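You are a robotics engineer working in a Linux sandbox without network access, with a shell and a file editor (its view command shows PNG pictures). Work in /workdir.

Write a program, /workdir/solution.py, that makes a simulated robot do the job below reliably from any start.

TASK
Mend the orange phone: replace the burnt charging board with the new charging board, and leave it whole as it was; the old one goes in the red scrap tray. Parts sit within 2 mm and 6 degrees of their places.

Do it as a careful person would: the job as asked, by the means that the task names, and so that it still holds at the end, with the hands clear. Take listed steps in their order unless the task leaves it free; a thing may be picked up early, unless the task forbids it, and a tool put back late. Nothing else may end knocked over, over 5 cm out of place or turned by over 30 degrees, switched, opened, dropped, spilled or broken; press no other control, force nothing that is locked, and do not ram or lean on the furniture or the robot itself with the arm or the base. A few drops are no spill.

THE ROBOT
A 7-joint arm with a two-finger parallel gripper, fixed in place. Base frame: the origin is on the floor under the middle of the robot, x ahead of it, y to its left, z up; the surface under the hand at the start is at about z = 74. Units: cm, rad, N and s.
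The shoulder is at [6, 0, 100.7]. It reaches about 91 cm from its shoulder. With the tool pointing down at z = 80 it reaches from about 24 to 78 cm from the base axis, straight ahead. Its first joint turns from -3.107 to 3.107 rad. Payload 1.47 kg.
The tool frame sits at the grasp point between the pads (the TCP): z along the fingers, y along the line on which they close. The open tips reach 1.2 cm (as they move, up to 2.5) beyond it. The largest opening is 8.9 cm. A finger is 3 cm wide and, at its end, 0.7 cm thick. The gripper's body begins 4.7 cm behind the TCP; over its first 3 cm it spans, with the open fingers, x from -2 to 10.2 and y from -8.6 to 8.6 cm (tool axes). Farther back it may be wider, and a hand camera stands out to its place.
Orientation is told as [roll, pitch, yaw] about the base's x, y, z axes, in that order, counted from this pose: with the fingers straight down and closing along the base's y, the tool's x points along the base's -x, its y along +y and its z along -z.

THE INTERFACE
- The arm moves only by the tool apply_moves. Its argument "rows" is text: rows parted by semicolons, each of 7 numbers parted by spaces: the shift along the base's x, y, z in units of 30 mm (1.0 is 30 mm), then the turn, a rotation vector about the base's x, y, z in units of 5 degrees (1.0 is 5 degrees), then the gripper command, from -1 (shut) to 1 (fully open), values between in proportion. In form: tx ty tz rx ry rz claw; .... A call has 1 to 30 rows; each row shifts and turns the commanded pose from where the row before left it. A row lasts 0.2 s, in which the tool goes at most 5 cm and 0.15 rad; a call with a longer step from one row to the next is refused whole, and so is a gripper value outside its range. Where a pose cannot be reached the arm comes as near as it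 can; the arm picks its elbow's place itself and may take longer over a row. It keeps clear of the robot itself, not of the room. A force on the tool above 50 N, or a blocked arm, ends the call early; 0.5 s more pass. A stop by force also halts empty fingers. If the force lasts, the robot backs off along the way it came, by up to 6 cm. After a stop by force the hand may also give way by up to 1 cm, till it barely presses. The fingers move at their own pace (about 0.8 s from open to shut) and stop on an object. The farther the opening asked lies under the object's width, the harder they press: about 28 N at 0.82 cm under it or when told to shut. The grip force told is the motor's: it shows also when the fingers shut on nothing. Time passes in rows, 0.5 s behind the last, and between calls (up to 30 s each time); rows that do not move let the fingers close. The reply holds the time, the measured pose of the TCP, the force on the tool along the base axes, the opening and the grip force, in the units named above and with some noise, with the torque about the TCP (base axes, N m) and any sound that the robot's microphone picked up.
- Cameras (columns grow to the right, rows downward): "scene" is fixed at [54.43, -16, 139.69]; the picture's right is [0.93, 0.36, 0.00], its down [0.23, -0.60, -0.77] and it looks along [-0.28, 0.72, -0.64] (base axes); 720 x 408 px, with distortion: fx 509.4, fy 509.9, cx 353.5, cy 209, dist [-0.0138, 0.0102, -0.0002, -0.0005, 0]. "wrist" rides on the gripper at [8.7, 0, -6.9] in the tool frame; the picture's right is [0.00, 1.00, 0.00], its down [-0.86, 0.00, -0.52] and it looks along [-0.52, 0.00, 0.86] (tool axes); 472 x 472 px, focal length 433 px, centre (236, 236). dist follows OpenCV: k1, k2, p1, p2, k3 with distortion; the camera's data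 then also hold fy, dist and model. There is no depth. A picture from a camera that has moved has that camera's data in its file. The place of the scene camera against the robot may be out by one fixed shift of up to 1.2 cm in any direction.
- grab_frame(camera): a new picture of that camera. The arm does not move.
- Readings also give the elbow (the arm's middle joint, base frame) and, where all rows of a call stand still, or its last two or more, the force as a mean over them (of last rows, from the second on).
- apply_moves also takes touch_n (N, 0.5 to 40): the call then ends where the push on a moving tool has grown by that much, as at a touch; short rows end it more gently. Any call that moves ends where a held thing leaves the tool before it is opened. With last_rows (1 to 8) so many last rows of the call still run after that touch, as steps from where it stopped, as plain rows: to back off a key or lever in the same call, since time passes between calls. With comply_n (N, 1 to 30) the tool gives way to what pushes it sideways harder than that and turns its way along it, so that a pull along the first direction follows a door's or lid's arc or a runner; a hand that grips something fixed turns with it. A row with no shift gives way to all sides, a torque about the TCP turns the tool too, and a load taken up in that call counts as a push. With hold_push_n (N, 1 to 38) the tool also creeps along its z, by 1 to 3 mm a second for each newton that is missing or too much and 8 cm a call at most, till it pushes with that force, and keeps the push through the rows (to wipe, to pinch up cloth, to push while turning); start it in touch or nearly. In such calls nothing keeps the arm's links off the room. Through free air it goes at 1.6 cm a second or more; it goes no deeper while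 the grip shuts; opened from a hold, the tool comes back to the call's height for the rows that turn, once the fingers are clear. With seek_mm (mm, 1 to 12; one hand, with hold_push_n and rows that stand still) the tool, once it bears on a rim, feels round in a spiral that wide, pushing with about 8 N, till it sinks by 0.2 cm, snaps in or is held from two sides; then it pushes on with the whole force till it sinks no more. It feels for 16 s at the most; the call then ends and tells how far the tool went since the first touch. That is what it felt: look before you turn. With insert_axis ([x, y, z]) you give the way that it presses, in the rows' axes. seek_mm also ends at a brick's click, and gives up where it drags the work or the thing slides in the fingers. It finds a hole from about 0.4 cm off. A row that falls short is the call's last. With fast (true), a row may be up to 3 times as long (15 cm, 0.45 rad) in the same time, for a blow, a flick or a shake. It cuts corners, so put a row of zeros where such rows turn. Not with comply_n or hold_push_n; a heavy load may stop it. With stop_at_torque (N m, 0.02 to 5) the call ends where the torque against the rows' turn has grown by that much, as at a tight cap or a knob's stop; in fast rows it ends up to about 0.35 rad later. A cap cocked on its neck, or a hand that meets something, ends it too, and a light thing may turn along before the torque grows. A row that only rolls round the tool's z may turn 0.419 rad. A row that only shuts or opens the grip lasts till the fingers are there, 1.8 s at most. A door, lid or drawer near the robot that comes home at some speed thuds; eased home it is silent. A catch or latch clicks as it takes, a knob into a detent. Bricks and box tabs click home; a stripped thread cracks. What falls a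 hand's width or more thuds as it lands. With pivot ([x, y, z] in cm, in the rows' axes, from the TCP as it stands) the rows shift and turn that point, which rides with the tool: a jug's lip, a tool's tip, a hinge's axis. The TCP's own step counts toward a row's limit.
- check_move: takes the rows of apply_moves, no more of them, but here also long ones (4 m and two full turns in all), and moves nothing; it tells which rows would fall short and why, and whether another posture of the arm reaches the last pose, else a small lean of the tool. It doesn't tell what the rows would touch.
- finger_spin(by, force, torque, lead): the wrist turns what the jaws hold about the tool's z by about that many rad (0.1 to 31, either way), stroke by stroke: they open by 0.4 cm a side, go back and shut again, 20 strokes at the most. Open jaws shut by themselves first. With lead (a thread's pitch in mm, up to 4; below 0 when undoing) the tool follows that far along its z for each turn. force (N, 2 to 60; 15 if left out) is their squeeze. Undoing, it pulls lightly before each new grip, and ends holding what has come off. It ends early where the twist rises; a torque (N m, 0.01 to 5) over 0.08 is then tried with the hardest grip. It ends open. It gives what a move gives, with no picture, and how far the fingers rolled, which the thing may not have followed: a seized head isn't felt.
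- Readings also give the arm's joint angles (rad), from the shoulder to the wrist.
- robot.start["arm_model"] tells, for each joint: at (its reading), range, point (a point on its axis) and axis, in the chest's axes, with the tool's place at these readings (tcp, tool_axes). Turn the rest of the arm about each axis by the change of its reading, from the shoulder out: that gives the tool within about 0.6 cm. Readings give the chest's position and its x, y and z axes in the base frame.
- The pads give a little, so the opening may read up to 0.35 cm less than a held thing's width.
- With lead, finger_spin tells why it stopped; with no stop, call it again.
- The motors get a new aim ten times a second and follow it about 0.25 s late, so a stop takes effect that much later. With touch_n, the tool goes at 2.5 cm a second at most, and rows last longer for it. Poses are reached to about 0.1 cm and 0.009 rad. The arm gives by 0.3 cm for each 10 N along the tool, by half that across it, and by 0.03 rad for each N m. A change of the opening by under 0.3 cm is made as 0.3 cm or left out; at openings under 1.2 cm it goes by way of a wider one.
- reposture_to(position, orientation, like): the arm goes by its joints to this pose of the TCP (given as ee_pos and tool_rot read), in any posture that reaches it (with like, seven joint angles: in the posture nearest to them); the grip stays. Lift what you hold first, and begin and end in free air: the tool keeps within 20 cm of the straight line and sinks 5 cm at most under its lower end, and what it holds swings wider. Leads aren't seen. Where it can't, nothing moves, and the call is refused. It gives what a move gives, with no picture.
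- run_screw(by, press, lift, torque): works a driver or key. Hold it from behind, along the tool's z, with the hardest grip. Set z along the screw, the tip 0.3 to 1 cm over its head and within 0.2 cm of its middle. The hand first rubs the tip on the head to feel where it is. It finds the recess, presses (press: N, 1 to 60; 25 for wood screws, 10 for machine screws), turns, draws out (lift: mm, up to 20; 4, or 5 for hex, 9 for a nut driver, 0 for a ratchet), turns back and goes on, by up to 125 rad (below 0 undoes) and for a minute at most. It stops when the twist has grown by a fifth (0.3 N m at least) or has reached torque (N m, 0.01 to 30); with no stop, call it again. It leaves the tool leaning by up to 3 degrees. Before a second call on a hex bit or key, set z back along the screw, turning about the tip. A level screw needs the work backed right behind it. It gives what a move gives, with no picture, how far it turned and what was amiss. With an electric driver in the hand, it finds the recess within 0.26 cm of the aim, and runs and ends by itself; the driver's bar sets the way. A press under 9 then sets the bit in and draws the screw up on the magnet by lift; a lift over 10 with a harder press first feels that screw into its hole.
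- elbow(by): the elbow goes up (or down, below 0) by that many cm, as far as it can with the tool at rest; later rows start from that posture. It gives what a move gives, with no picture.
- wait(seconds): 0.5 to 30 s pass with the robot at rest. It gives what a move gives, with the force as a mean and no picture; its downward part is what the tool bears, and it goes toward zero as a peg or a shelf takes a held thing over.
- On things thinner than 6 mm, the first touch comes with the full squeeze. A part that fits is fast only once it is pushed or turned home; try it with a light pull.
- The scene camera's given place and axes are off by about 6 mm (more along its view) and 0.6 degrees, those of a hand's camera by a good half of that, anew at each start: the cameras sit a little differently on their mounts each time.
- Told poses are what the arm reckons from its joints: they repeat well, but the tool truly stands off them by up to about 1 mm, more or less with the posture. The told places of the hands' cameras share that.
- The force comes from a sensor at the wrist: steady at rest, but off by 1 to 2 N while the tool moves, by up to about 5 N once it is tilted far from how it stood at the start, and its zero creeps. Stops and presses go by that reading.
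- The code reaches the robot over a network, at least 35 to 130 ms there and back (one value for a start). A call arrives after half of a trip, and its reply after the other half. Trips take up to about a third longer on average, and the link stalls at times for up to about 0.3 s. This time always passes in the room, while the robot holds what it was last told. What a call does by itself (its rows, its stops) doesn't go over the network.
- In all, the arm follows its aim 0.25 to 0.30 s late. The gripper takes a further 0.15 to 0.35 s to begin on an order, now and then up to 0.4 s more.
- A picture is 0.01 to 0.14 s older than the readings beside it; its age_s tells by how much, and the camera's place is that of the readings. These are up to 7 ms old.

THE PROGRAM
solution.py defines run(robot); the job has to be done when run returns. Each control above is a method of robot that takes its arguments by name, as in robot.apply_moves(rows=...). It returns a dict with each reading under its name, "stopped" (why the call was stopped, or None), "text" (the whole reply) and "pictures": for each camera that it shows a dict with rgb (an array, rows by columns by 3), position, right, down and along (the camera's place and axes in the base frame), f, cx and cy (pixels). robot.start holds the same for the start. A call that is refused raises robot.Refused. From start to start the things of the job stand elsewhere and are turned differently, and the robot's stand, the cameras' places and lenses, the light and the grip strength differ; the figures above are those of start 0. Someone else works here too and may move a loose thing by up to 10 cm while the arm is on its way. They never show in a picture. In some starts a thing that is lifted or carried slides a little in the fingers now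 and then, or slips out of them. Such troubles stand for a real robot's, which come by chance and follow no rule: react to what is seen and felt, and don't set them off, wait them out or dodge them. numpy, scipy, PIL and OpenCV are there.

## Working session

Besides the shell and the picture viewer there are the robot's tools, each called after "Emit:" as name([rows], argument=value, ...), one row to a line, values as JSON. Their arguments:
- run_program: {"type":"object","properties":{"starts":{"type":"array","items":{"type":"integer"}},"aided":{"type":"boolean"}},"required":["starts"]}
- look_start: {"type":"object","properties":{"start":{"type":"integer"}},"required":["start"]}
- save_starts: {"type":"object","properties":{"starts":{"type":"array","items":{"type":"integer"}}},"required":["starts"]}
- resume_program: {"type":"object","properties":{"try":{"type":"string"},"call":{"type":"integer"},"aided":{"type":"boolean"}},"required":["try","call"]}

Start 0 reads:
clock: 0.0
ee_pos: [31.17, 34.4, 99.96]
tool_rot: [0.0, 0.0, 0.0]
contact_force: [0.0, 0.0, 0.0]
moment: [0.0, 0.0, 0.0]
grip_width: 8.88
finger_force: 0.0
joint angles: [0.932, -0.164, 0.005, 2.124, 0.002, 1.182, -2.204]
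elbow: [6.22, 0.29, 130.5]
chest position: [-0.02, -0.02, 100.7]
chest axes: [[1.0, 0.0002, 0.0], [-0.0002, 1.0, 0.0], [0.0, 0.0, 1.0]]
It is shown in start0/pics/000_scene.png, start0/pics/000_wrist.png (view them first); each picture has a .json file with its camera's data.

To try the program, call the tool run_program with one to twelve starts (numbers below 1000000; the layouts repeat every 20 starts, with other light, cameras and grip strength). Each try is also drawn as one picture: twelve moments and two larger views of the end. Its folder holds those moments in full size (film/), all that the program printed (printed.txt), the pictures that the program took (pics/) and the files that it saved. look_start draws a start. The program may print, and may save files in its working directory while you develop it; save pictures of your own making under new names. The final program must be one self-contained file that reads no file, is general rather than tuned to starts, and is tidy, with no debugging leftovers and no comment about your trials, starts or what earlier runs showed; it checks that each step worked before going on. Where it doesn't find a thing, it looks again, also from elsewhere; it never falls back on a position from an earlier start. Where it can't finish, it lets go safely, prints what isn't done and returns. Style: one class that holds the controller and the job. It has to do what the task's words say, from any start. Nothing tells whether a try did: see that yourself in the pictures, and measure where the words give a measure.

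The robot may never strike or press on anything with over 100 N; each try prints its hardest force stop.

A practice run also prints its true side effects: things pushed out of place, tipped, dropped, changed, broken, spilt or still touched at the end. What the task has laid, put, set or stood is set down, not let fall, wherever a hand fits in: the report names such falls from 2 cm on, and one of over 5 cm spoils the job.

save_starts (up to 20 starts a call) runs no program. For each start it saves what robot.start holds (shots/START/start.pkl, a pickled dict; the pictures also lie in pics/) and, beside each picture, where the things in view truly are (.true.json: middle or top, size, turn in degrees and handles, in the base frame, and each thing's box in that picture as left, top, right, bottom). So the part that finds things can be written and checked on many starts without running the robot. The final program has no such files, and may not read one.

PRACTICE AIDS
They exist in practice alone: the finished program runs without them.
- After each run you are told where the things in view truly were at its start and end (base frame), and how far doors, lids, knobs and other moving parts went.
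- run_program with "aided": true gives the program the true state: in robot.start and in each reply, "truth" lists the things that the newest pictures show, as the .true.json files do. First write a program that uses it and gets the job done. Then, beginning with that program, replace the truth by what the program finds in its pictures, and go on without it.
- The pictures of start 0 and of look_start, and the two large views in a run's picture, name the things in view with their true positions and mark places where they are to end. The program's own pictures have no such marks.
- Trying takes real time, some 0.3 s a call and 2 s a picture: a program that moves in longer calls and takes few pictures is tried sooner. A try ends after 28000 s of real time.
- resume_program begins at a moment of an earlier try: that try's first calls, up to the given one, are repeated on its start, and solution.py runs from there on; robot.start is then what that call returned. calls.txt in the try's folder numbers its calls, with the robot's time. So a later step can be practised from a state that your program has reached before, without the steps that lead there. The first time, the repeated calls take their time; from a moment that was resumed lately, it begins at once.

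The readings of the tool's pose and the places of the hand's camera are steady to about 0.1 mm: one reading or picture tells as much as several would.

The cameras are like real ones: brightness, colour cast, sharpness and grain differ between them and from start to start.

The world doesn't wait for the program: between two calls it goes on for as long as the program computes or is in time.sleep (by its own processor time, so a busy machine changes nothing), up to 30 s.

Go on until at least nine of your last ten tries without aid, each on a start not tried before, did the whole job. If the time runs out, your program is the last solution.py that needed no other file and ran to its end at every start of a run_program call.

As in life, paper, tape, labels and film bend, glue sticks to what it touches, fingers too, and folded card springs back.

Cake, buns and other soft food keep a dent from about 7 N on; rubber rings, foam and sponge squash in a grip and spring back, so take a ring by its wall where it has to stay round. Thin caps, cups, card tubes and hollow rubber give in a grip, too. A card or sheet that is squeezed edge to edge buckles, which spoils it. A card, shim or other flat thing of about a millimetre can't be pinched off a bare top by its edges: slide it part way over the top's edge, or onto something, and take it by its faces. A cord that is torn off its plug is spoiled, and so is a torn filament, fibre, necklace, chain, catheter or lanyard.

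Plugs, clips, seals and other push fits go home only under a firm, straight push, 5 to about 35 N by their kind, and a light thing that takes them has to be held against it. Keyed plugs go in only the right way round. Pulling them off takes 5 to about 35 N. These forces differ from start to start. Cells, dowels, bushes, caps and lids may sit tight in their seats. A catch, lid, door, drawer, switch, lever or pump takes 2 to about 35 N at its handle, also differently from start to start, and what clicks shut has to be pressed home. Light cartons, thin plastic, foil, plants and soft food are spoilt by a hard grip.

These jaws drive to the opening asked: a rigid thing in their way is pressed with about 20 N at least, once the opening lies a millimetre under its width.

```bash
cd /workdir; ls -laR . | head -50; cat start0/pics/*.json; nproc; python3 -c "import cv2, scipy, numpy; print(cv2.__version__, scipy.__version__, numpy.__version__)"
```

```text
.:
total 16
drwxr-xr-x  4 agent agent 4096 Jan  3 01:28 .
drwxr-xr-x 22 root  root  4096 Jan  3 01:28 ..
drwxr-xr-x  2 agent agent 4096 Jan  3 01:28 pics
drwxr-xr-x  3 agent agent 4096 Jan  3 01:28 start0

./pics:
total 8
drwxr-xr-x 2 agent agent 4096 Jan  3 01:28 .
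drwxr-xr-x 4 agent agent 4096 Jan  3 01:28 ..

./start0:
total 12
drwxr-xr-x 3 agent agent 4096 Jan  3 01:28 .
drwxr-xr-x 4 agent agent 4096 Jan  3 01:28 ..
drwxr-xr-x 2 agent agent 4096 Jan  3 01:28 pics

./start0/pics:
total 808
drwxr-xr-x 2 agent agent   4096 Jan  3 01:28 .
drwxr-xr-x 3 agent agent   4096 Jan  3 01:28 ..
-rw-r--r-- 1 agent agent    275 Jan  1  1970 000_scene.json
-rw-r--r-- 1 agent agent 461911 Jan  1  1970 000_scene.png
-rw-r--r-- 1 agent agent    193 Jan  1  1970 000_wrist.json
-rw-r--r-- 1 agent agent 347161 Jan  1  1970 000_wrist.png
{"position": [54.43, -16.0, 139.69], "right": [0.9332, 0.3593, 0.0], "down": [0.2302, -0.5979, -0.7678], "along": [-0.2759, 0.7166, -0.6407], "f": 509.4, "cx": 353.5, "cy": 209.0, "fy": 509.9, "dist": [-0.0138, 0.0102, -0.0002, -0.0005, 0], "model": "radial", "age_s": 0.091}{"position": [22.5, 34.43, 106.77], "right": [-0.0009, 1.0, -0.0002], "down": [0.8559, 0.0009, 0.5172], "along": [0.5172, 0.0003, -0.8559], "f": 432.7, "cx": 236.0, "cy": 236.0, "age_s": 0.038}2
4.12.0 1.16.1 2.3.5
```

View /workdir/start0/pics/000_scene.png

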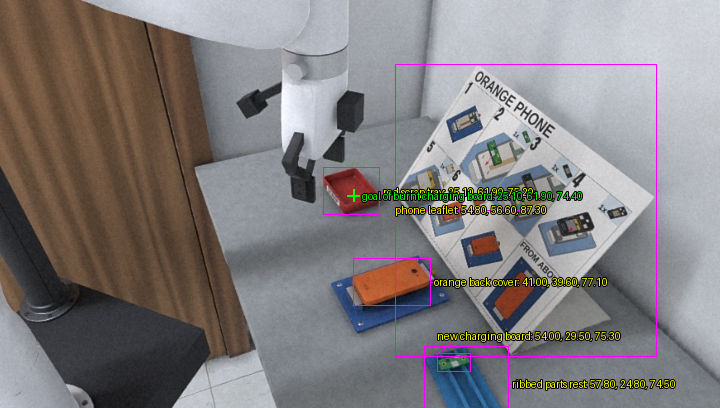

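View /workdir/start0/pics/000_wrist.png

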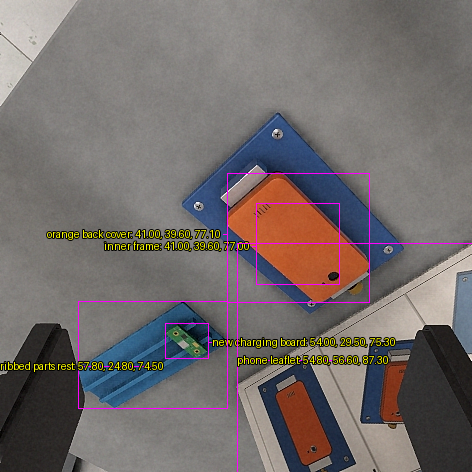

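Emit:
save_starts(starts=[0,1,2,3,4,5,6,7,8,9,10,11,12,13,14,15,16,17,18,19])

```text
shots/0: start.pkl, pics/000_scene.true.json, pics/000_wrist.true.json
shots/1: start.pkl, pics/000_scene.true.json, pics/000_wrist.true.json
shots/2: start.pkl, pics/000_scene.true.json, pics/000_wrist.true.json
shots/3: start.pkl, pics/000_scene.true.json, pics/000_wrist.true.json
shots/4: start.pkl, pics/000_scene.true.json, pics/000_wrist.true.json
shots/5: start.pkl, pics/000_scene.true.json, pics/000_wrist.true.json
shots/6: start.pkl, pics/000_scene.true.json, pics/000_wrist.true.json
shots/7: start.pkl, pics/000_scene.true.json, pics/000_wrist.true.json
shots/8: start.pkl, pics/000_scene.true.json, pics/000_wrist.true.json
shots/9: start.pkl, pics/000_scene.true.json, pics/000_wrist.true.json
shots/10: start.pkl, pics/000_scene.true.json, pics/000_wrist.true.json
shots/11: start.pkl, pics/000_scene.true.json, pics/000_wrist.true.json
shots/12: start.pkl, pics/000_scene.true.json, pics/000_wrist.true.json
shots/13: start.pkl, pics/000_scene.true.json, pics/000_wrist.true.json
shots/14: start.pkl, pics/000_scene.true.json, pics/000_wrist.true.json
shots/15: start.pkl, pics/000_scene.true.json, pics/000_wrist.true.json
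shots/16: start.pkl, pics/000_scene.true.json, pics/000_wrist.true.json
shots/17: start.pkl, pics/000_scene.true.json, pics/000_wrist.true.json
shots/18: start.pkl, pics/000_scene.true.json, pics/000_wrist.true.json
shots/19: start.pkl, pics/000_scene.true.json, pics/000_wrist.true.json
```

```bash
cd /workdir; ls shots/0 shots/0/pics; cat shots/0/pics/*.true.json; echo; python3 -c "
import pickle
d=pickle.load(open('shots/0/start.pkl','rb'))
for k,v in d.items():
    if k=='pictures':
        for c,p in v.items(): print(c,{a:(b if a!='rgb' else b.shape) for a,b in p.items()})
    else: print(k,v)
"
```

```text
shots/0:
pics
start.pkl

shots/0/pics:
000_scene.json
000_scene.png
000_scene.true.json
000_wrist.json
000_wrist.png
000_wrist.true.json
{"time_s": 0.0, "things": [{"name": "new charging board", "centre": [54.0, 29.5, 75.3], "size": [4.6, 1.7, 0.3], "yaw": 39.0, "tilt": 0, "foot_top_z": [75.1, 75.4], "box": [437, 353, 470, 371]}, {"name": "inner frame", "centre": [41.0, 39.6, 77.0], "size": [5.6, 11.6, 0.9], "yaw": -45.0, "tilt": 0, "foot_top_z": [76.6, 77.5]}, {"name": "orange back cover", "centre": [41.0, 39.6, 77.1], "size": [5.9, 11.9, 1.1], "yaw": -45.0, "tilt": 0, "foot_top_z": [76.6, 77.6], "box": [353, 258, 430, 305]}, {"name": "mend scrap", "top": [25.1, 61.9, 74.4], "size": [10.4, 7.4], "yaw": -42.0}, {"name": "phone leaflet", "centre": [54.8, 56.6, 87.3], "size": [42.0, 19.3, 26.5], "yaw": -48.0, "tilt": 0, "foot_top_z": [74.0, 100.5], "box": [395, 64, 656, 356]}, {"name": "red scrap tray", "centre": [25.1, 61.9, 75.2], "size": [11.0, 8.0, 2.5], "yaw": -42.0, "tilt": 0, "foot_top_z": [74.0, 76.5], "box": [323, 167, 379, 214]}, {"name": "ribbed parts rest", "centre": [57.8, 24.8, 74.5], "size": [17.0, 7.0, 1.1], "yaw": -51.0, "tilt": 0, "foot_top_z": [74.0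, 75.1], "box": [424, 346, 508, 421]}]}{"time_s": 0.0, "things": [{"name": "new charging board", "centre": [54.0, 29.5, 75.3], "size": [4.6, 1.7, 0.3], "yaw": 39.0, "tilt": 0, "foot_top_z": [75.1, 75.4], "box": [165, 323, 208, 358]}, {"name": "inner frame", "centre": [41.0, 39.6, 77.0], "size": [5.6, 11.6, 0.9], "yaw": -45.0, "tilt": 0, "foot_top_z": [76.6, 77.5], "box": [256, 203, 339, 284]}, {"name": "orange back cover", "centre": [41.0, 39.6, 77.1], "size": [5.9, 11.9, 1.1], "yaw": -45.0, "tilt": 0, "foot_top_z": [76.6, 77.6], "box": [227, 173, 369, 302]}, {"name": "mend scrap", "top": [25.1, 61.9, 74.4], "size": [10.4, 7.4], "yaw": -42.0}, {"name": "phone leaflet", "centre": [54.8, 56.6, 87.3], "size": [42.0, 19.3, 26.5], "yaw": -48.0, "tilt": 0, "foot_top_z": [74.0, 100.5], "box": [237, 243, 472, 472]}, {"name": "red scrap tray", "centre": [25.1, 61.9, 75.2], "size": [11.0, 8.0, 2.5], "yaw": -42.0, "tilt": 0, "foot_top_z": [74.0, 76.5]}, {"name": "ribbed parts rest", "centre": [57.8, 24.8, 74.5], "size": [17.0, 7.0, 1.1], "yaw": -51.0, "tilt": 0, "foot_top_z": [74.0, 75.1], "box": [78, 301, 227, 408]}]}
stopped None
text clock: 0.0
ee_pos: [31.17, 34.4, 99.96]
tool_rot: [0.0, 0.0, 0.0]
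contact_force: [0.0, 0.0, 0.0]
moment: [0.0, 0.0, 0.0]
grip_width: 8.88
finger_force: 0.0
joint angles: [0.932, -0.164, 0.005, 2.124, 0.002, 1.182, -2.204]
elbow: [6.22, 0.29, 130.5]
chest position: [-0.02, -0.02, 100.7]
chest axes: [[1.0, 0.0002, 0.0], [-0.0002, 1.0, 0.0], [0.0, 0.0, 1.0]]
clock 0.0
ee_pos [31.17, 34.4, 99.96]
tool_rot [0.0, 0.0, 0.0]
contact_force [0.0, 0.0, 0.0]
moment [0.0, 0.0, 0.0]
grip_width 8.88
finger_force 0.0
joint angles [0.932, -0.164, 0.005, 2.124, 0.002, 1.182, -2.204]
elbow [6.22, 0.29, 130.5]
chest position [-0.02, -0.02, 100.7]
chest axes [[1.0, 0.0002, 0.0], [-0.0002, 1.0, 0.0], [0.0, 0.0, 1.0]]
scene {'position': array([ 54.43, -16.  , 139.69]), 'right': array([0.9332, 0.3593, 0.    ]), 'down': array([ 0.2302, -0.5979, -0.7678]), 'along': array([-0.2759,  0.7166, -0.6407]), 'f': 509.4, 'cx': 353.5, 'cy': 209.0, 'fy': 509.9, 'dist': array([-0.0138,  0.0102, -0.0002, -0.0005,  0.    ]), 'model': 'radial', 'age_s': 0.091, 'rgb': (408, 720, 3)}
wrist {'position': array([ 22.5 ,  34.43, 106.77]), 'right': array([-9.e-04,  1.e+00, -2.e-04]), 'down': array([0.8559, 0.0009, 0.5172]), 'along': array([ 5.172e-01,  3.000e-04, -8.559e-01]), 'f': 432.7, 'cx': 236.0, 'cy': 236.0, 'age_s': 0.038, 'rgb': (472, 472, 3)}
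arm_model {'at': [0.93288, -0.16476, 0.00576, 2.12407, 0.00122, 1.18211, -2.20365], 'range': [[-3.05433, 3.05433], [-2.02458, 2.05949], [-3.05433, 3.05433], [-0.05236, 3.15905], [-3.05433, 3.05433], [-1.65806, 3.10669], [-3.05433, 3.05433]], 'point': [[6.0, 0.0, 0.0], [6.0, 0.0, 0.0], [3.14, -3.86, 28.9], [6.2, 0.32, 29.76], [26.67, 28.25, 23.96], [26.67, 28.25, 23.96], [31.16, 34.38, 14.26]], 'axis': [[0.0, 0.0, 1.0], [-0.8033, 0.5956, 0.0], [-0.0977, -0.1317, 0.9865], [-0.8067, 0.591, -0.0009], [0.5472, 0.7463, -0.3788], [-0.8064, 0.5914, 0.0002], [-0.0001, 0.0002, -1.0]], 'slides': [False, False, False, False, False, False, False], 'tcp': [31.16, 34.39, -0.72], 'tool_axes': [[-1.0, 0.0, 0.0001], [0.0, 1.0, 0.0002], [-0.0001, 0.0002, -1.0]]}
```

```bash
cd /workdir; python3 -c "
import pickle,cv2,numpy as np
S=[];W=[]
for i in range(20):
    d=pickle.load(open(f'shots/{i}/start.pkl','rb'))
    s=d['pictures']['scene']['rgb'][...,::-1].copy(); w=d['pictures']['wrist']['rgb'][...,::-1].copy()
    print(i,s.shape,w.shape,d['ee_pos'],d['tool_rot'],d['pictures']['scene']['position'],d['pictures']['wrist']['f'])
    s=cv2.resize(s,(480,272),interpolation=cv2.INTER_AREA); w=cv2.resize(w,(360,360),interpolation=cv2.INTER_AREA)
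    cv2.putText(s,str(i),(5,25),0,0.8,(0,255,255),2);cv2.putText(w,str(i),(5,25),0,0.8,(0,255,255),2)
    S.append(s);W.append(w)
cv2.imwrite('pics/all_scene.png',np.vstack([np.hstack(S[i*4:i*4+4]) for i in range(5)]))
cv2.imwrite('pics/all_wrist.png',np.vstack([np.hstack(W[i*5:i*5+5]) for i in range(4)]))
"
```

```text
0 (408, 720, 3) (472, 472, 3) [31.17, 34.4, 99.96] [0.0, 0.0, 0.0] [ 54.43 -16.   139.69] 432.7
1 (408, 720, 3) (472, 472, 3) [43.05, -13.38, 107.68] [0.0, 0.002, 0.0] [ -9.19 -29.99 134.44] 432.7
2 (408, 720, 3) (472, 472, 3) [4.23, 49.69, 108.26] [0.0, 0.0, 0.0] [ 49.74  -7.65 145.9 ] 432.7
3 (408, 720, 3) (472, 472, 3) [31.64, 36.51, 108.68] [0.0, 0.0, 0.0] [ 26.42  -5.57 153.48] 432.7
4 (408, 720, 3) (472, 472, 3) [45.11, 10.21, 101.45] [0.0, 0.0, 0.0] [ 51.13 -43.76 112.6 ] 432.7
5 (408, 720, 3) (472, 472, 3) [42.57, 32.24, 102.09] [0.0, 0.0, 0.0] [ 62.92 -21.76 142.47] 432.7
6 (408, 720, 3) (472, 472, 3) [42.46, 23.83, 105.41] [0.0, -0.002, 0.002] [  4.64 -41.98 138.88] 432.7
7 (408, 720, 3) (472, 472, 3) [38.76, 13.54, 104.22] [0.0, 0.0, 0.0] [ 13.17 -35.4  134.91] 432.7
8 (408, 720, 3) (472, 472, 3) [46.04, 27.07, 102.16] [0.0, 0.0, 0.002] [ 45.6  -65.96 149.12] 432.7
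9 (408, 720, 3) (472, 472, 3) [42.46, 18.34, 104.6] [-0.002, 0.0, 0.0] [  6.55  39.94 168.55] 432.7
10 (408, 720, 3) (472, 472, 3) [41.51, 33.5, 104.29] [0.0, 0.0, 0.0] [ 48.33 -54.34 209.7 ] 432.7
11 (408, 720, 3) (472, 472, 3) [21.26, 32.5, 104.34] [-0.002, 0.0, 0.002] [ 30.26 -11.36 150.19] 432.7
12 (408, 720, 3) (472, 472, 3) [43.29, 31.23, 102.99] [0.0, 0.0, 0.002] [ -8.68 -40.59 135.29] 432.7
13 (408, 720, 3) (472, 472, 3) [44.6, 12.36, 100.23] [0.0, 0.0, 0.0] [ 11.63  28.55 171.6 ] 432.7
14 (408, 720, 3) (472, 472, 3) [18.63, 44.36, 101.55] [-0.002, 0.0, 0.0] [ 36.43  -1.5  152.92] 432.7
15 (408, 720, 3) (472, 472, 3) [17.34, 31.77, 99.85] [0.0, 0.0, 0.0] [ 53.47 -40.13 170.19] 432.7
16 (408, 720, 3) (472, 472, 3) [39.12, 1.28, 108.41] [0.0, 0.002, 0.0] [ -8.74 -70.45 150.82] 432.7
17 (408, 720, 3) (472, 472, 3) [42.46, 31.09, 98.82] [-0.002, 0.0, 0.002] [ 63.14  -4.42 143.28] 432.7
18 (408, 720, 3) (472, 472, 3) [-5.85, 51.54, 101.77] [0.0, 0.002, 0.0] [ 35.   -12.95 145.23] 432.7
19 (408, 720, 3) (472, 472, 3) [42.96, 28.08, 105.35] [0.0, 0.002, 0.002] [ 45.24 -53.36 154.44] 432.7
```

View /workdir/pics/all_scene.png

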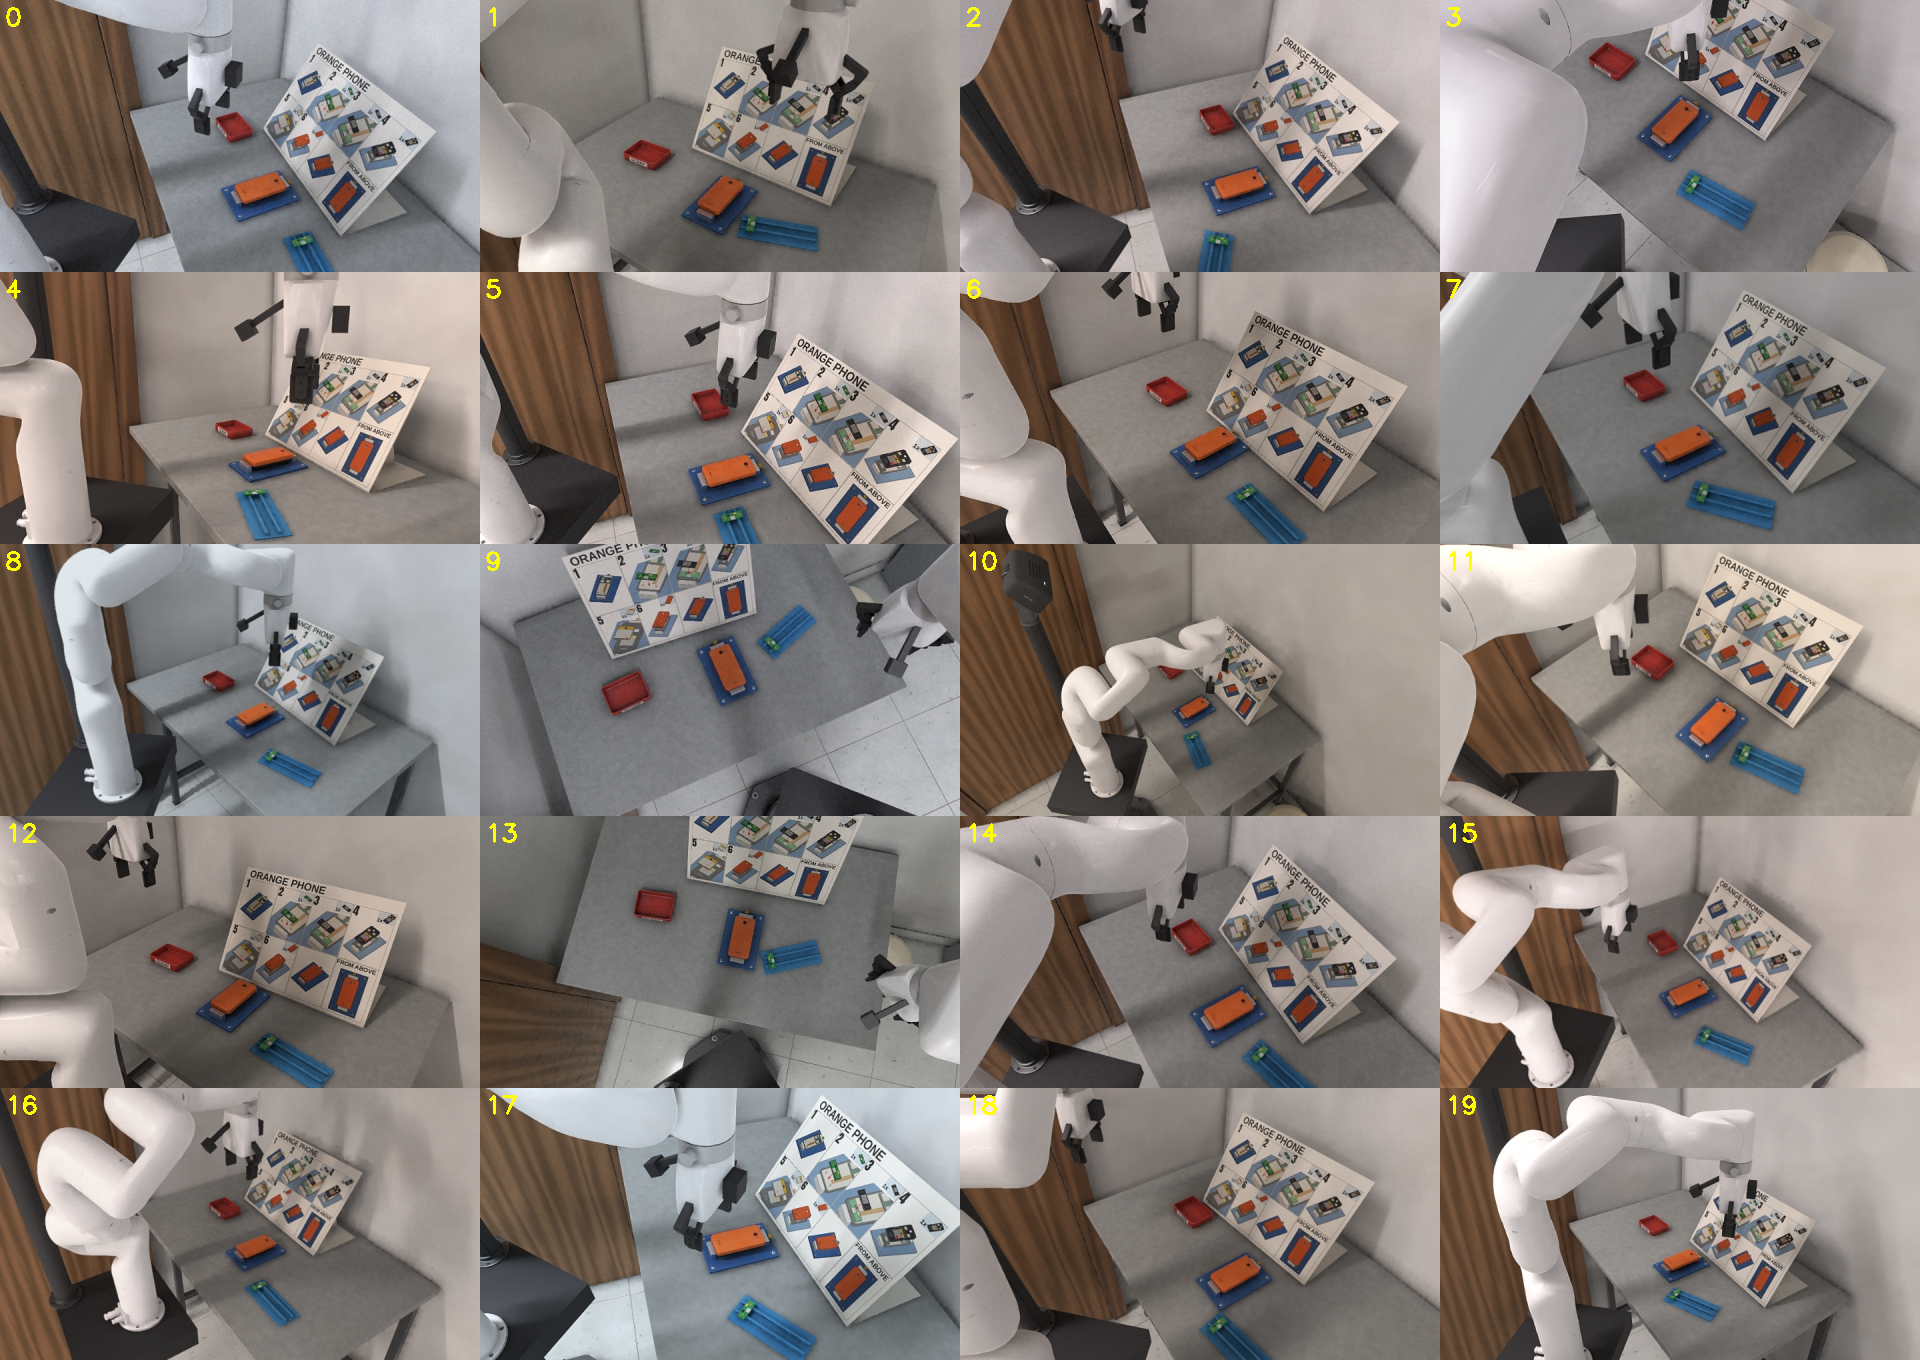

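View /workdir/pics/all_wrist.png

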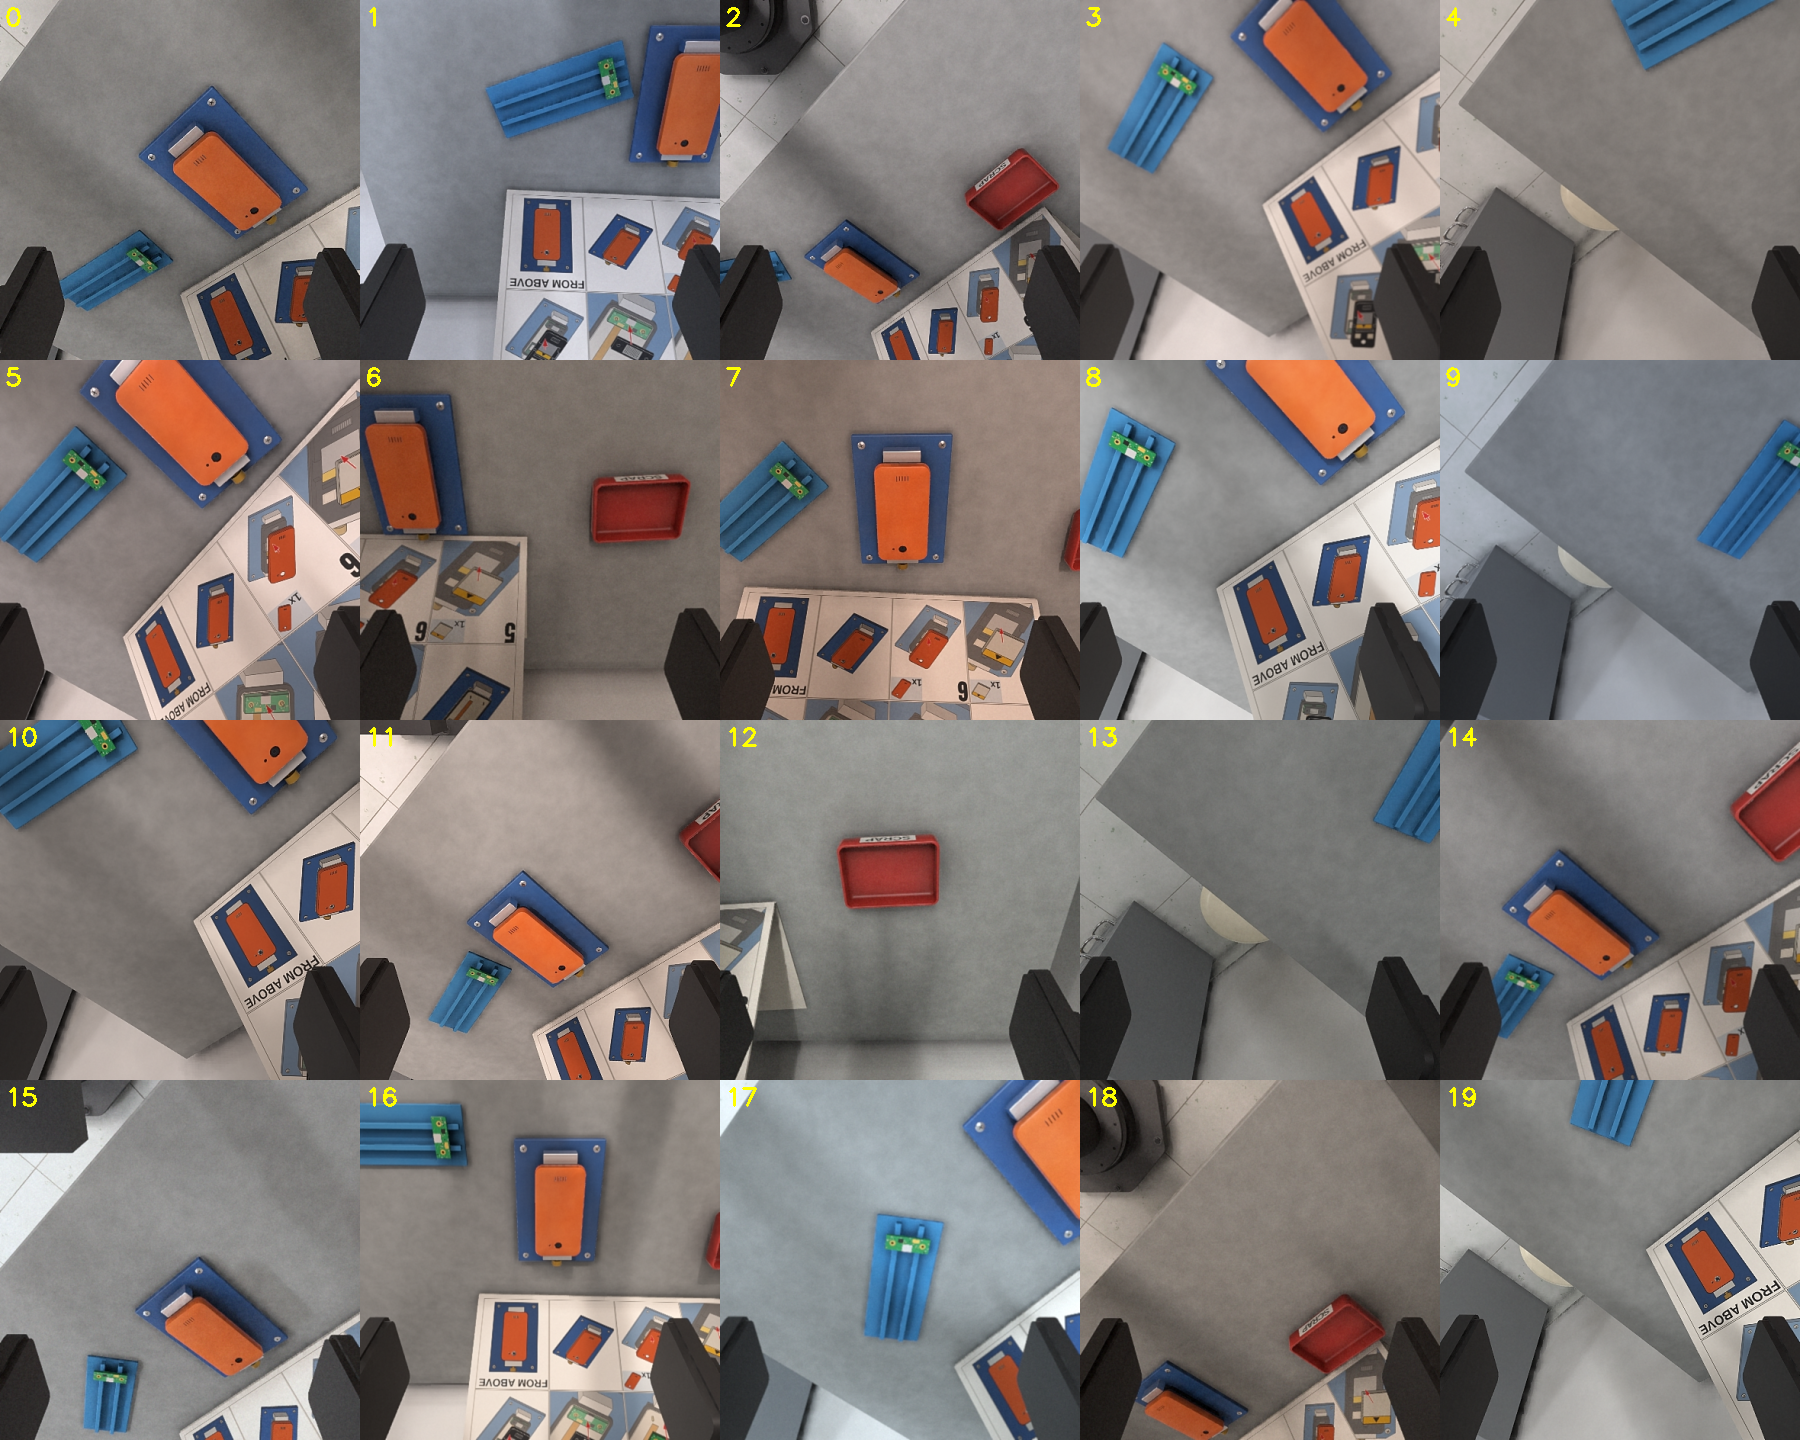

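```bash
cd /workdir; python3 -c "
import json
for i in range(20):
    T={}
    for c in ('scene','wrist'):
        for t in json.load(open(f'shots/{i}/pics/000_{c}.true.json'))['things']: T[t['name']]=t
    print(i)
    for n,t in T.items():
        if n=='mend scrap': continue
        print('   ',n,t.get('centre',t.get('top')),t['size'],t['yaw'],t.get('foot_top_z'), {k:v for k,v in t.items() if k not in ('name','centre','size','yaw','tilt','foot_top_z','box')} or '')
"
```

```text
0
    new charging board [54.0, 29.5, 75.3] [4.6, 1.7, 0.3] 39.0 [75.1, 75.4] 
    inner frame [41.0, 39.6, 77.0] [5.6, 11.6, 0.9] -45.0 [76.6, 77.5] 
    orange back cover [41.0, 39.6, 77.1] [5.9, 11.9, 1.1] -45.0 [76.6, 77.6] 
    phone leaflet [54.8, 56.6, 87.3] [42.0, 19.3, 26.5] -48.0 [74.0, 100.5] 
    red scrap tray [25.1, 61.9, 75.2] [11.0, 8.0, 2.5] -42.0 [74.0, 76.5] 
    ribbed parts rest [57.8, 24.8, 74.5] [17.0, 7.0, 1.1] -51.0 [74.0, 75.1] 
1
    new charging board [44.1, -5.6, 75.3] [4.6, 1.7, 0.3] 19.0 [75.1, 75.4] 
    orange back cover [47.0, 4.0, 77.1] [5.9, 11.9, 1.1] -90.0 [76.6, 77.6] 
    ribbed parts rest [46.1, -11.3, 74.5] [17.0, 7.0, 1.1] -71.0 [74.0, 75.1] 
    phone leaflet [70.7, 2.0, 87.3] [42.0, 19.3, 26.5] -93.0 [74.0, 100.5] 
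2
    new charging board [38.3, 26.9, 75.3] [4.6, 1.7, 0.3] 14.0 [75.1, 75.4] 
    orange back cover [37.5, 43.1, 77.1] [5.9, 11.9, 1.1] -45.0 [76.6, 77.6] 
    red scrap tray [21.6, 65.4, 75.2] [11.0, 8.0, 2.5] -42.0 [74.0, 76.5] 
3
    new charging board [33.0, 26.8, 75.3] [4.6, 1.7, 0.3] 54.0 [75.1, 75.4] 
    inner frame [30.4, 43.1, 77.0] [5.6, 11.6, 0.9] -45.0 [76.6, 77.5] 
    orange back cover [30.4, 43.1, 77.1] [5.9, 11.9, 1.1] -45.0 [76.6, 77.6] 
    phone leaflet [45.0, 59.1, 87.3] [42.0, 19.3, 26.5] -47.0 [74.0, 100.5] 
    ribbed parts rest [37.9, 23.3, 74.5] [17.0, 7.0, 1.1] -36.0 [74.0, 75.1] 
4
    new charging board [34.3, 23.6, 75.3] [4.6, 1.7, 0.3] 28.0 [75.1, 75.4] 
    orange back cover [33.9, 39.6, 77.1] [5.9, 11.9, 1.1] -45.0 [76.6, 77.6] 
    ribbed parts rest [37.1, 18.3, 74.5] [17.0, 7.0, 1.1] -62.0 [74.0, 75.1] 
5
    new charging board [46.3, 22.3, 75.3] [4.6, 1.7, 0.3] 43.0 [75.1, 75.4] 
    inner frame [41.0, 32.5, 77.0] [5.6, 11.6, 0.9] -45.0 [76.6, 77.5] 
    orange back cover [41.0, 32.5, 77.1] [5.9, 11.9, 1.1] -45.0 [76.6, 77.6] 
    phone leaflet [60.3, 44.1, 87.3] [42.0, 19.3, 26.5] -36.0 [74.0, 100.5] 
    ribbed parts rest [50.4, 18.0, 74.5] [17.0, 7.0, 1.1] -47.0 [74.0, 75.1] 
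    red scrap tray [25.1, 54.8, 75.2] [11.0, 8.0, 2.5] -42.0 [74.0, 76.5] 
6
    new charging board [44.4, -6.9, 75.3] [4.6, 1.7, 0.3] -1.0 [75.1, 75.4] 
    inner frame [47.0, 9.0, 77.0] [5.6, 11.6, 0.9] -90.0 [76.6, 77.5] 
    orange back cover [47.0, 9.0, 77.1] [5.9, 11.9, 1.1] -90.0 [76.6, 77.6] 
    red scrap tray [51.5, 36.0, 75.2] [11.0, 8.0, 2.5] -87.0 [74.0, 76.5] 
    phone leaflet [65.1, 1.0, 87.3] [42.0, 19.3, 26.5] -91.0 [74.0, 100.5] 
7
    new charging board [43.4, 1.2, 75.3] [4.6, 1.7, 0.3] 39.0 [75.1, 75.4] 
    inner frame [47.0, 14.0, 77.0] [5.6, 11.6, 0.9] -90.0 [76.6, 77.5] 
    orange back cover [47.0, 14.0, 77.1] [5.9, 11.9, 1.1] -90.0 [76.6, 77.6] 
    ribbed parts rest [47.2, -3.5, 74.5] [17.0, 7.0, 1.1] -51.0 [74.0, 75.1] 
    phone leaflet [70.5, 11.9, 87.3] [42.0, 19.3, 26.5] -94.0 [74.0, 100.5] 
    red scrap tray [51.5, 41.0, 75.2] [11.0, 8.0, 2.5] -87.0 [74.0, 76.5] 
8
    new charging board [46.7, 14.7, 75.3] [4.6, 1.7, 0.3] 59.0 [75.1, 75.4] 
    orange back cover [41.0, 32.5, 77.1] [5.9, 11.9, 1.1] -45.0 [76.6, 77.6] 
    phone leaflet [59.9, 44.4, 87.3] [42.0, 19.3, 26.5] -51.0 [74.0, 100.5] 
    ribbed parts rest [51.9, 11.6, 74.5] [17.0, 7.0, 1.1] -31.0 [74.0, 75.1] 
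    red scrap tray [25.1, 54.8, 75.2] [11.0, 8.0, 2.5] -42.0 [74.0, 76.5] 
9
    new charging board [45.2, 37.8, 75.3] [4.6, 1.7, 0.3] 64.0 [75.1, 75.4] 
    orange back cover [33.9, 46.7, 77.1] [5.9, 11.9, 1.1] -45.0 [76.6, 77.6] 
    ribbed parts rest [50.6, 35.2, 74.5] [17.0, 7.0, 1.1] -26.0 [74.0, 75.1] 
10
    new charging board [35.4, 25.6, 75.3] [4.6, 1.7, 0.3] 30.0 [75.1, 75.4] 
    inner frame [33.9, 39.6, 77.0] [5.6, 11.6, 0.9] -45.0 [76.6, 77.5] 
    orange back cover [33.9, 39.6, 77.1] [5.9, 11.9, 1.1] -45.0 [76.6, 77.6] 
    phone leaflet [49.8, 57.1, 87.3] [42.0, 19.3, 26.5] -44.0 [74.0, 100.5] 
    ribbed parts rest [38.4, 20.4, 74.5] [17.0, 7.0, 1.1] -60.0 [74.0, 75.1] 
11
    new charging board [48.0, 24.2, 75.3] [4.6, 1.7, 0.3] 61.0 [75.1, 75.4] 
    orange back cover [41.0, 32.5, 77.1] [5.9, 11.9, 1.1] -45.0 [76.6, 77.6] 
    red scrap tray [25.1, 54.8, 75.2] [11.0, 8.0, 2.5] -42.0 [74.0, 76.5] 
    phone leaflet [54.9, 53.3, 87.3] [42.0, 19.3, 26.5] -47.0 [74.0, 100.5] 
12
    new charging board [40.5, -10.6, 75.3] [4.6, 1.7, 0.3] -3.0 [75.1, 75.4] 
    orange back cover [47.0, 4.0, 77.1] [5.9, 11.9, 1.1] -90.0 [76.6, 77.6] 
    red scrap tray [51.5, 31.0, 75.2] [11.0, 8.0, 2.5] -87.0 [74.0, 76.5] 
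13
    new charging board [34.0, 33.0, 75.3] [4.6, 1.7, 0.3] 69.0 [75.1, 75.4] 
    orange back cover [30.4, 43.1, 77.1] [5.9, 11.9, 1.1] -45.0 [76.6, 77.6] 
    ribbed parts rest [39.7, 30.8, 74.5] [17.0, 7.0, 1.1] -21.0 [74.0, 75.1] 
14
    new charging board [43.3, 30.8, 75.3] [4.6, 1.7, 0.3] 57.0 [75.1, 75.4] 
    orange back cover [33.9, 39.6, 77.1] [5.9, 11.9, 1.1] -45.0 [76.6, 77.6] 
    red scrap tray [18.0, 61.9, 75.2] [11.0, 8.0, 2.5] -42.0 [74.0, 76.5] 
    phone leaflet [46.5, 58.2, 87.3] [42.0, 19.3, 26.5] -48.0 [74.0, 100.5] 
    ribbed parts rest [48.4, 27.6, 74.5] [17.0, 7.0, 1.1] -33.0 [74.0, 75.1] 
15
    new charging board [46.5, 22.1, 75.3] [4.6, 1.7, 0.3] 80.0 [75.1, 75.4] 
    orange back cover [37.5, 36.1, 77.1] [5.9, 11.9, 1.1] -45.0 [76.6, 77.6] 
    red scrap tray [21.6, 58.3, 75.2] [11.0, 8.0, 2.5] -42.0 [74.0, 76.5] 
    phone leaflet [51.8, 52.8, 87.3] [42.0, 19.3, 26.5] -41.0 [74.0, 100.5] 
    ribbed parts rest [52.4, 21.0, 74.5] [17.0, 7.0, 1.1] -10.0 [74.0, 75.1] 
16
    new charging board [38.3, -9.9, 75.3] [4.6, 1.7, 0.3] 0.0 [75.1, 75.4] 
    inner frame [47.0, 4.0, 77.0] [5.6, 11.6, 0.9] -90.0 [76.6, 77.5] 
    orange back cover [47.0, 4.0, 77.1] [5.9, 11.9, 1.1] -90.0 [76.6, 77.6] 
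    ribbed parts rest [38.2, -15.9, 74.5] [17.0, 7.0, 1.1] -90.0 [74.0, 75.1] 
    phone leaflet [71.8, 12.9, 87.3] [42.0, 19.3, 26.5] -91.0 [74.0, 100.5] 
17
    new charging board [50.3, 32.1, 75.3] [4.6, 1.7, 0.3] 82.0 [75.1, 75.4] 
    inner frame [41.0, 46.7, 77.0] [5.6, 11.6, 0.9] -45.0 [76.6, 77.5] 
    orange back cover [41.0, 46.7, 77.1] [5.9, 11.9, 1.1] -45.0 [76.6, 77.6] 
    ribbed parts rest [56.3, 31.2, 74.5] [17.0, 7.0, 1.1] -8.0 [74.0, 75.1] 
    phone leaflet [59.4, 59.4, 87.3] [42.0, 19.3, 26.5] -39.0 [74.0, 100.5] 
18
    new charging board [32.0, 25.4, 75.3] [4.6, 1.7, 0.3] 54.0 [75.1, 75.4] 
    orange back cover [33.9, 39.6, 77.1] [5.9, 11.9, 1.1] -45.0 [76.6, 77.6] 
    red scrap tray [18.0, 61.9, 75.2] [11.0, 8.0, 2.5] -42.0 [74.0, 76.5] 
19
    new charging board [27.9, 30.8, 75.3] [4.6, 1.7, 0.3] 70.0 [75.1, 75.4] 
    orange back cover [26.9, 46.7, 77.1] [5.9, 11.9, 1.1] -45.0 [76.6, 77.6] 
    ribbed parts rest [33.6, 28.7, 74.5] [17.0, 7.0, 1.1] -20.0 [74.0, 75.1] 
    phone leaflet [48.5, 53.4, 87.3] [42.0, 19.3, 26.5] -47.0 [74.0, 100.5] 
```

```bash
mkdir -p /workdir/dev; cd /workdir; cat > dev/base.py <<'EOF'
import numpy as np, cv2, pickle
from scipy.spatial.transform import Rotation as Rot
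R0=np.diag([-1.,1.,-1.])
def rot_of(rpy): return Rot.from_euler('xyz',rpy).as_matrix()@R0
def Rz(d): return Rot.from_euler('z',d,degrees=True).as_matrix()
def Ry(d): return Rot.from_euler('y',d,degrees=True).as_matrix()
def Rx(d): return Rot.from_euler('x',d,degrees=True).as_matrix()
class B:
    def __init__(s,robot):
        s.r=robot; s.last=robot.start; s.g=min(1,robot.start['grip_width']/8.9*2-1); s.n=0
        s.p=np.array(s.last['ee_pos'],float); s.R=rot_of(s.last['tool_rot'])
    def pos(s): return np.array(s.last['ee_pos'],float)
    def rot(s): return rot_of(s.last['tool_rot'])
    def go(s,p=None,R=None,w=None,step=3.0,hold=0,show=True,**kw):
        p0=s.pos(); R0_=s.rot()
        p=p0 if p is None else np.array(p,float); R=R0_ if R is None else R
        if w is not None: s.g=float(np.clip(w/8.9*2-1,-1,1))
        rv=Rot.from_matrix(R@R0_.T).as_rotvec(); d=p-p0
        n=int(max(1,np.ceil(np.linalg.norm(d)/step),np.ceil(np.linalg.norm(rv)/0.13)))
        n=min(n,30-hold)
        row=' '.join(f'{v:.5f}' for v in [*(d/n/3),*(np.degrees(rv)/n/5),s.g])
        rows=[row]*n+[f'0 0 0 0 0 0 {s.g:.5f}']*hold
        s.last=s.r.apply_moves(rows=';'.join(rows),**kw)
        if show: s.show(p)
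        return s.last
    def show(s,p=None):
        l=s.last
        print('t',l['clock'],'aim',None if p is None else np.round(p,2),'pos',l['ee_pos'],'rot',l['tool_rot'],'F',l['contact_force'],'M',l['moment'],'w',l['grip_width'],'ff',l['finger_force'],'stop',l['stopped'],{k:v for k,v in l.items() if 'sound' in k or 'hear' in k})
    def pic(s,name,cam='wrist'):
        o=s.r.grab_frame(camera=cam)
        P=dict(o['pictures'][cam]); P['truth']=o.get('truth'); P['ee_pos']=s.last['ee_pos']; P['tool_rot']=s.last['tool_rot']; P['w']=s.last['grip_width']
        pickle.dump(P,open(name+'.pkl','wb'))
        return P
    def cam_to(s,target,dist,R):
        c=np.array([8.7,0,-6.9]); a=np.array([-0.5172,0,0.8559])
        return np.array(target,float)-R@(c+a*dist)
EOF
cat > dev/e1.py <<'EOF'
def run(robot):
    b=B(robot)
    print(robot.start.get('truth'))
    R=Ry(-25)@R0
    for i,(y,x,z) in enumerate([(24,70,93),(13,70,93),(2,70,93),(2,64.5,82),(13,64.5,82),(24,64.5,82)]):
        b.go(b.cam_to([x,y,z],21,R),R)
        if i==0: print(b.last['text'], b.last.keys())
        b.pic(f'leaf{i}')
    b.go([42,14,95],R0)
    b.go(b.cam_to([47,14,77],18,R0),R0); b.pic('ph0')
    R=Ry(31)@R0
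    b.go(b.cam_to([47,14,77],20,R),R); b.pic('ph1')
    b.go([42,14,95],R0)
    R=Rz(-80)@Ry(-20)@R0
    b.go(b.cam_to([47,14,77],22,R),R)
    b.go(b.cam_to([47,14,77],17,R),R); b.pic('ph2')
    b.go([42,14,95],R0)
    b.go(b.cam_to([43.4,1.2,75.3],16,R0),R0); b.pic('bd')
    b.go([42,14,95],R0)
EOF
cat dev/base.py dev/e1.py > solution.py
```

```text
(no output)
```

Emit:
run_program(starts=[7], aided=true)

```text
start 7: the program ran to its end; ended at 32 s after 25 calls; force stops 0; side effects: none; picture: runs/002_start7/film.png
truly, at the start (base frame, cm): new charging board middle [43.4, 1.2, 75.3], turned 39.0 degrees; inner frame middle [47.0, 14.0, 77.0], turned -90.0 degrees; orange back cover middle [47.0, 14.0, 77.1], turned -90.0 degrees; mend scrap top [51.5, 41.0, 74.4], turned -87.0 degrees; ribbed parts rest middle [47.2, -3.5, 74.5], turned -51.0 degrees; phone leaflet middle [70.5, 11.9, 87.3], turned -94.0 degrees; red scrap tray middle [51.5, 41.0, 75.2], turned -87.0 degrees
truly, at the end (base frame, cm): new charging board middle [43.4, 1.2, 75.3], turned 39.0 degrees; inner frame middle [47.0, 14.0, 77.0], turned -90.0 degrees; orange back cover middle [47.0, 14.0, 77.1], turned -90.0 degrees; mend scrap top [51.5, 41.0, 74.4], turned -87.0 degrees; ribbed parts rest middle [47.2, -3.5, 74.5], turned -51.0 degrees; phone leaflet middle [70.5, 11.9, 87.3], turned -94.0 degrees; red scrap tray middle [51.5, 41.0, 75.2], turned -87.0 degrees
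ts allow a turn about the tool's z of: [6.283, -0.349]
chest position: [-0.02, -0.01, 100.69]
chest axes: [[1.0, 0.0, 0.0], [0.0, 1.0, 0.0], [0.0, 0.0, 1.0]] dict_keys(['stopped', 'text', 'clock', 'ee_pos', 'tool_rot', 'contact_force', 'moment', 'grip_width', 'finger_force', 'joint angles', 'elbow', "joints allow a turn about the tool's z of", 'chest position', 'chest axes', 'truth', 'pictures'])
t 4.7 aim [ 63.36  13.   102.12] pos [63.34, 12.97, 102.15] rot [0.002, -0.436, 0.002] F [0.0, 0.3, -0.2] M [-0.03, -0.01, -0.02] w 8.88 ff 0.0 stop None {}
t 7.3 aim [ 63.36   2.   102.12] pos [63.43, 2.09, 102.12] rot [0.002, -0.436, 0.002] F [0.8, 0.9, -0.2] M [-0.11, 0.1, -0.05] w 8.88 ff 0.0 stop None {}
t 8.4 aim [57.86  2.   91.12] pos [63.46, 2.06, 102.15] rot [0.0, -0.436, 0.0] F [0.4, 0.6, 0.0] M [-0.09, 0.06, -0.05] w 8.88 ff 0.0 stop None {}
t 10.4 aim [57.86 13.   91.12] pos [57.89, 13.01, 91.08] rot [0.0, -0.436, 0.0] F [0.8, 0.3, 0.0] M [-0.06, 0.1, -0.03] w 8.88 ff 0.0 stop None {}
t 11.9 aim [57.86 24.   91.12] pos [57.86, 23.96, 91.09] rot [-0.002, -0.436, 0.0] F [0.9, 0.3, 0.1] M [-0.03, 0.14, -0.02] w 8.88 ff 0.1 stop None {}
t 14.0 aim [42. 14. 95.] pos [41.81, 14.04, 95.13] rot [0.003, -0.003, 0.002] F [0.2, 0.2, -0.4] M [-0.01, 0.03, -0.01] w 8.88 ff 0.1 stop None {}
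t 15.6 aim [46.39 14.   85.51] pos [46.56, 13.96, 85.39] rot [0.0, 0.005, -0.006] F [0.1, 0.2, -0.1] M [-0.04, 0.01, 0.0] w 8.88 ff 0.2 stop None {}
t 18.0 aim [50.85 14.   86.61] pos [50.86, 14.03, 86.52] rot [0.002, 0.536, 0.001] F [-0.7, -0.2, 0.1] M [0.02, -0.09, -0.02] w 8.88 ff 0.1 stop None {}
t 19.9 aim [42. 14. 95.] pos [41.96, 14.04, 95.04] rot [0.002, 0.0, 0.002] F [0.1, 0.0, 0.1] M [0.01, 0.01, -0.01] w 8.88 ff 0.0 stop None {}
t 22.9 aim [45.85 20.5  87.29] pos [45.87, 20.51, 87.21] rot [-0.002, -0.347, -1.399] F [-0.3, 0.0, -0.5] M [-0.03, -0.05, 0.0] w 8.88 ff 0.1 stop None {}
t 24.0 aim [46.53 16.66 84.16] pos [46.45, 16.68, 84.18] rot [-0.002, -0.348, -1.396] F [0.0, 0.0, -0.4] M [-0.03, -0.02, -0.02] w 8.88 ff 0.1 stop None {}
t 27.1 aim [42. 14. 95.] pos [42.0, 14.01, 94.98] rot [0.004, -0.002, 0.007] F [0.4, 0.0, -0.2] M [-0.02, 0.07, -0.01] w 8.88 ff 0.0 stop None {}
t 29.4 aim [43.82  1.2  82.09] pos [43.86, 1.25, 82.1] rot [-0.009, 0.004, -0.002] F [-0.1, 0.3, -0.1] M [-0.04, 0.0, -0.01] w 8.88 ff 0.0 stop None {}
t 31.6 aim [42. 14. 95.] pos [41.93, 14.05, 95.02] rot [0.003, 0.002, -0.005] F [0.2, 0.0, -0.3] M [0.01, 0.03, 0.0] w 8.88 ff 0.1 stop None {}
```

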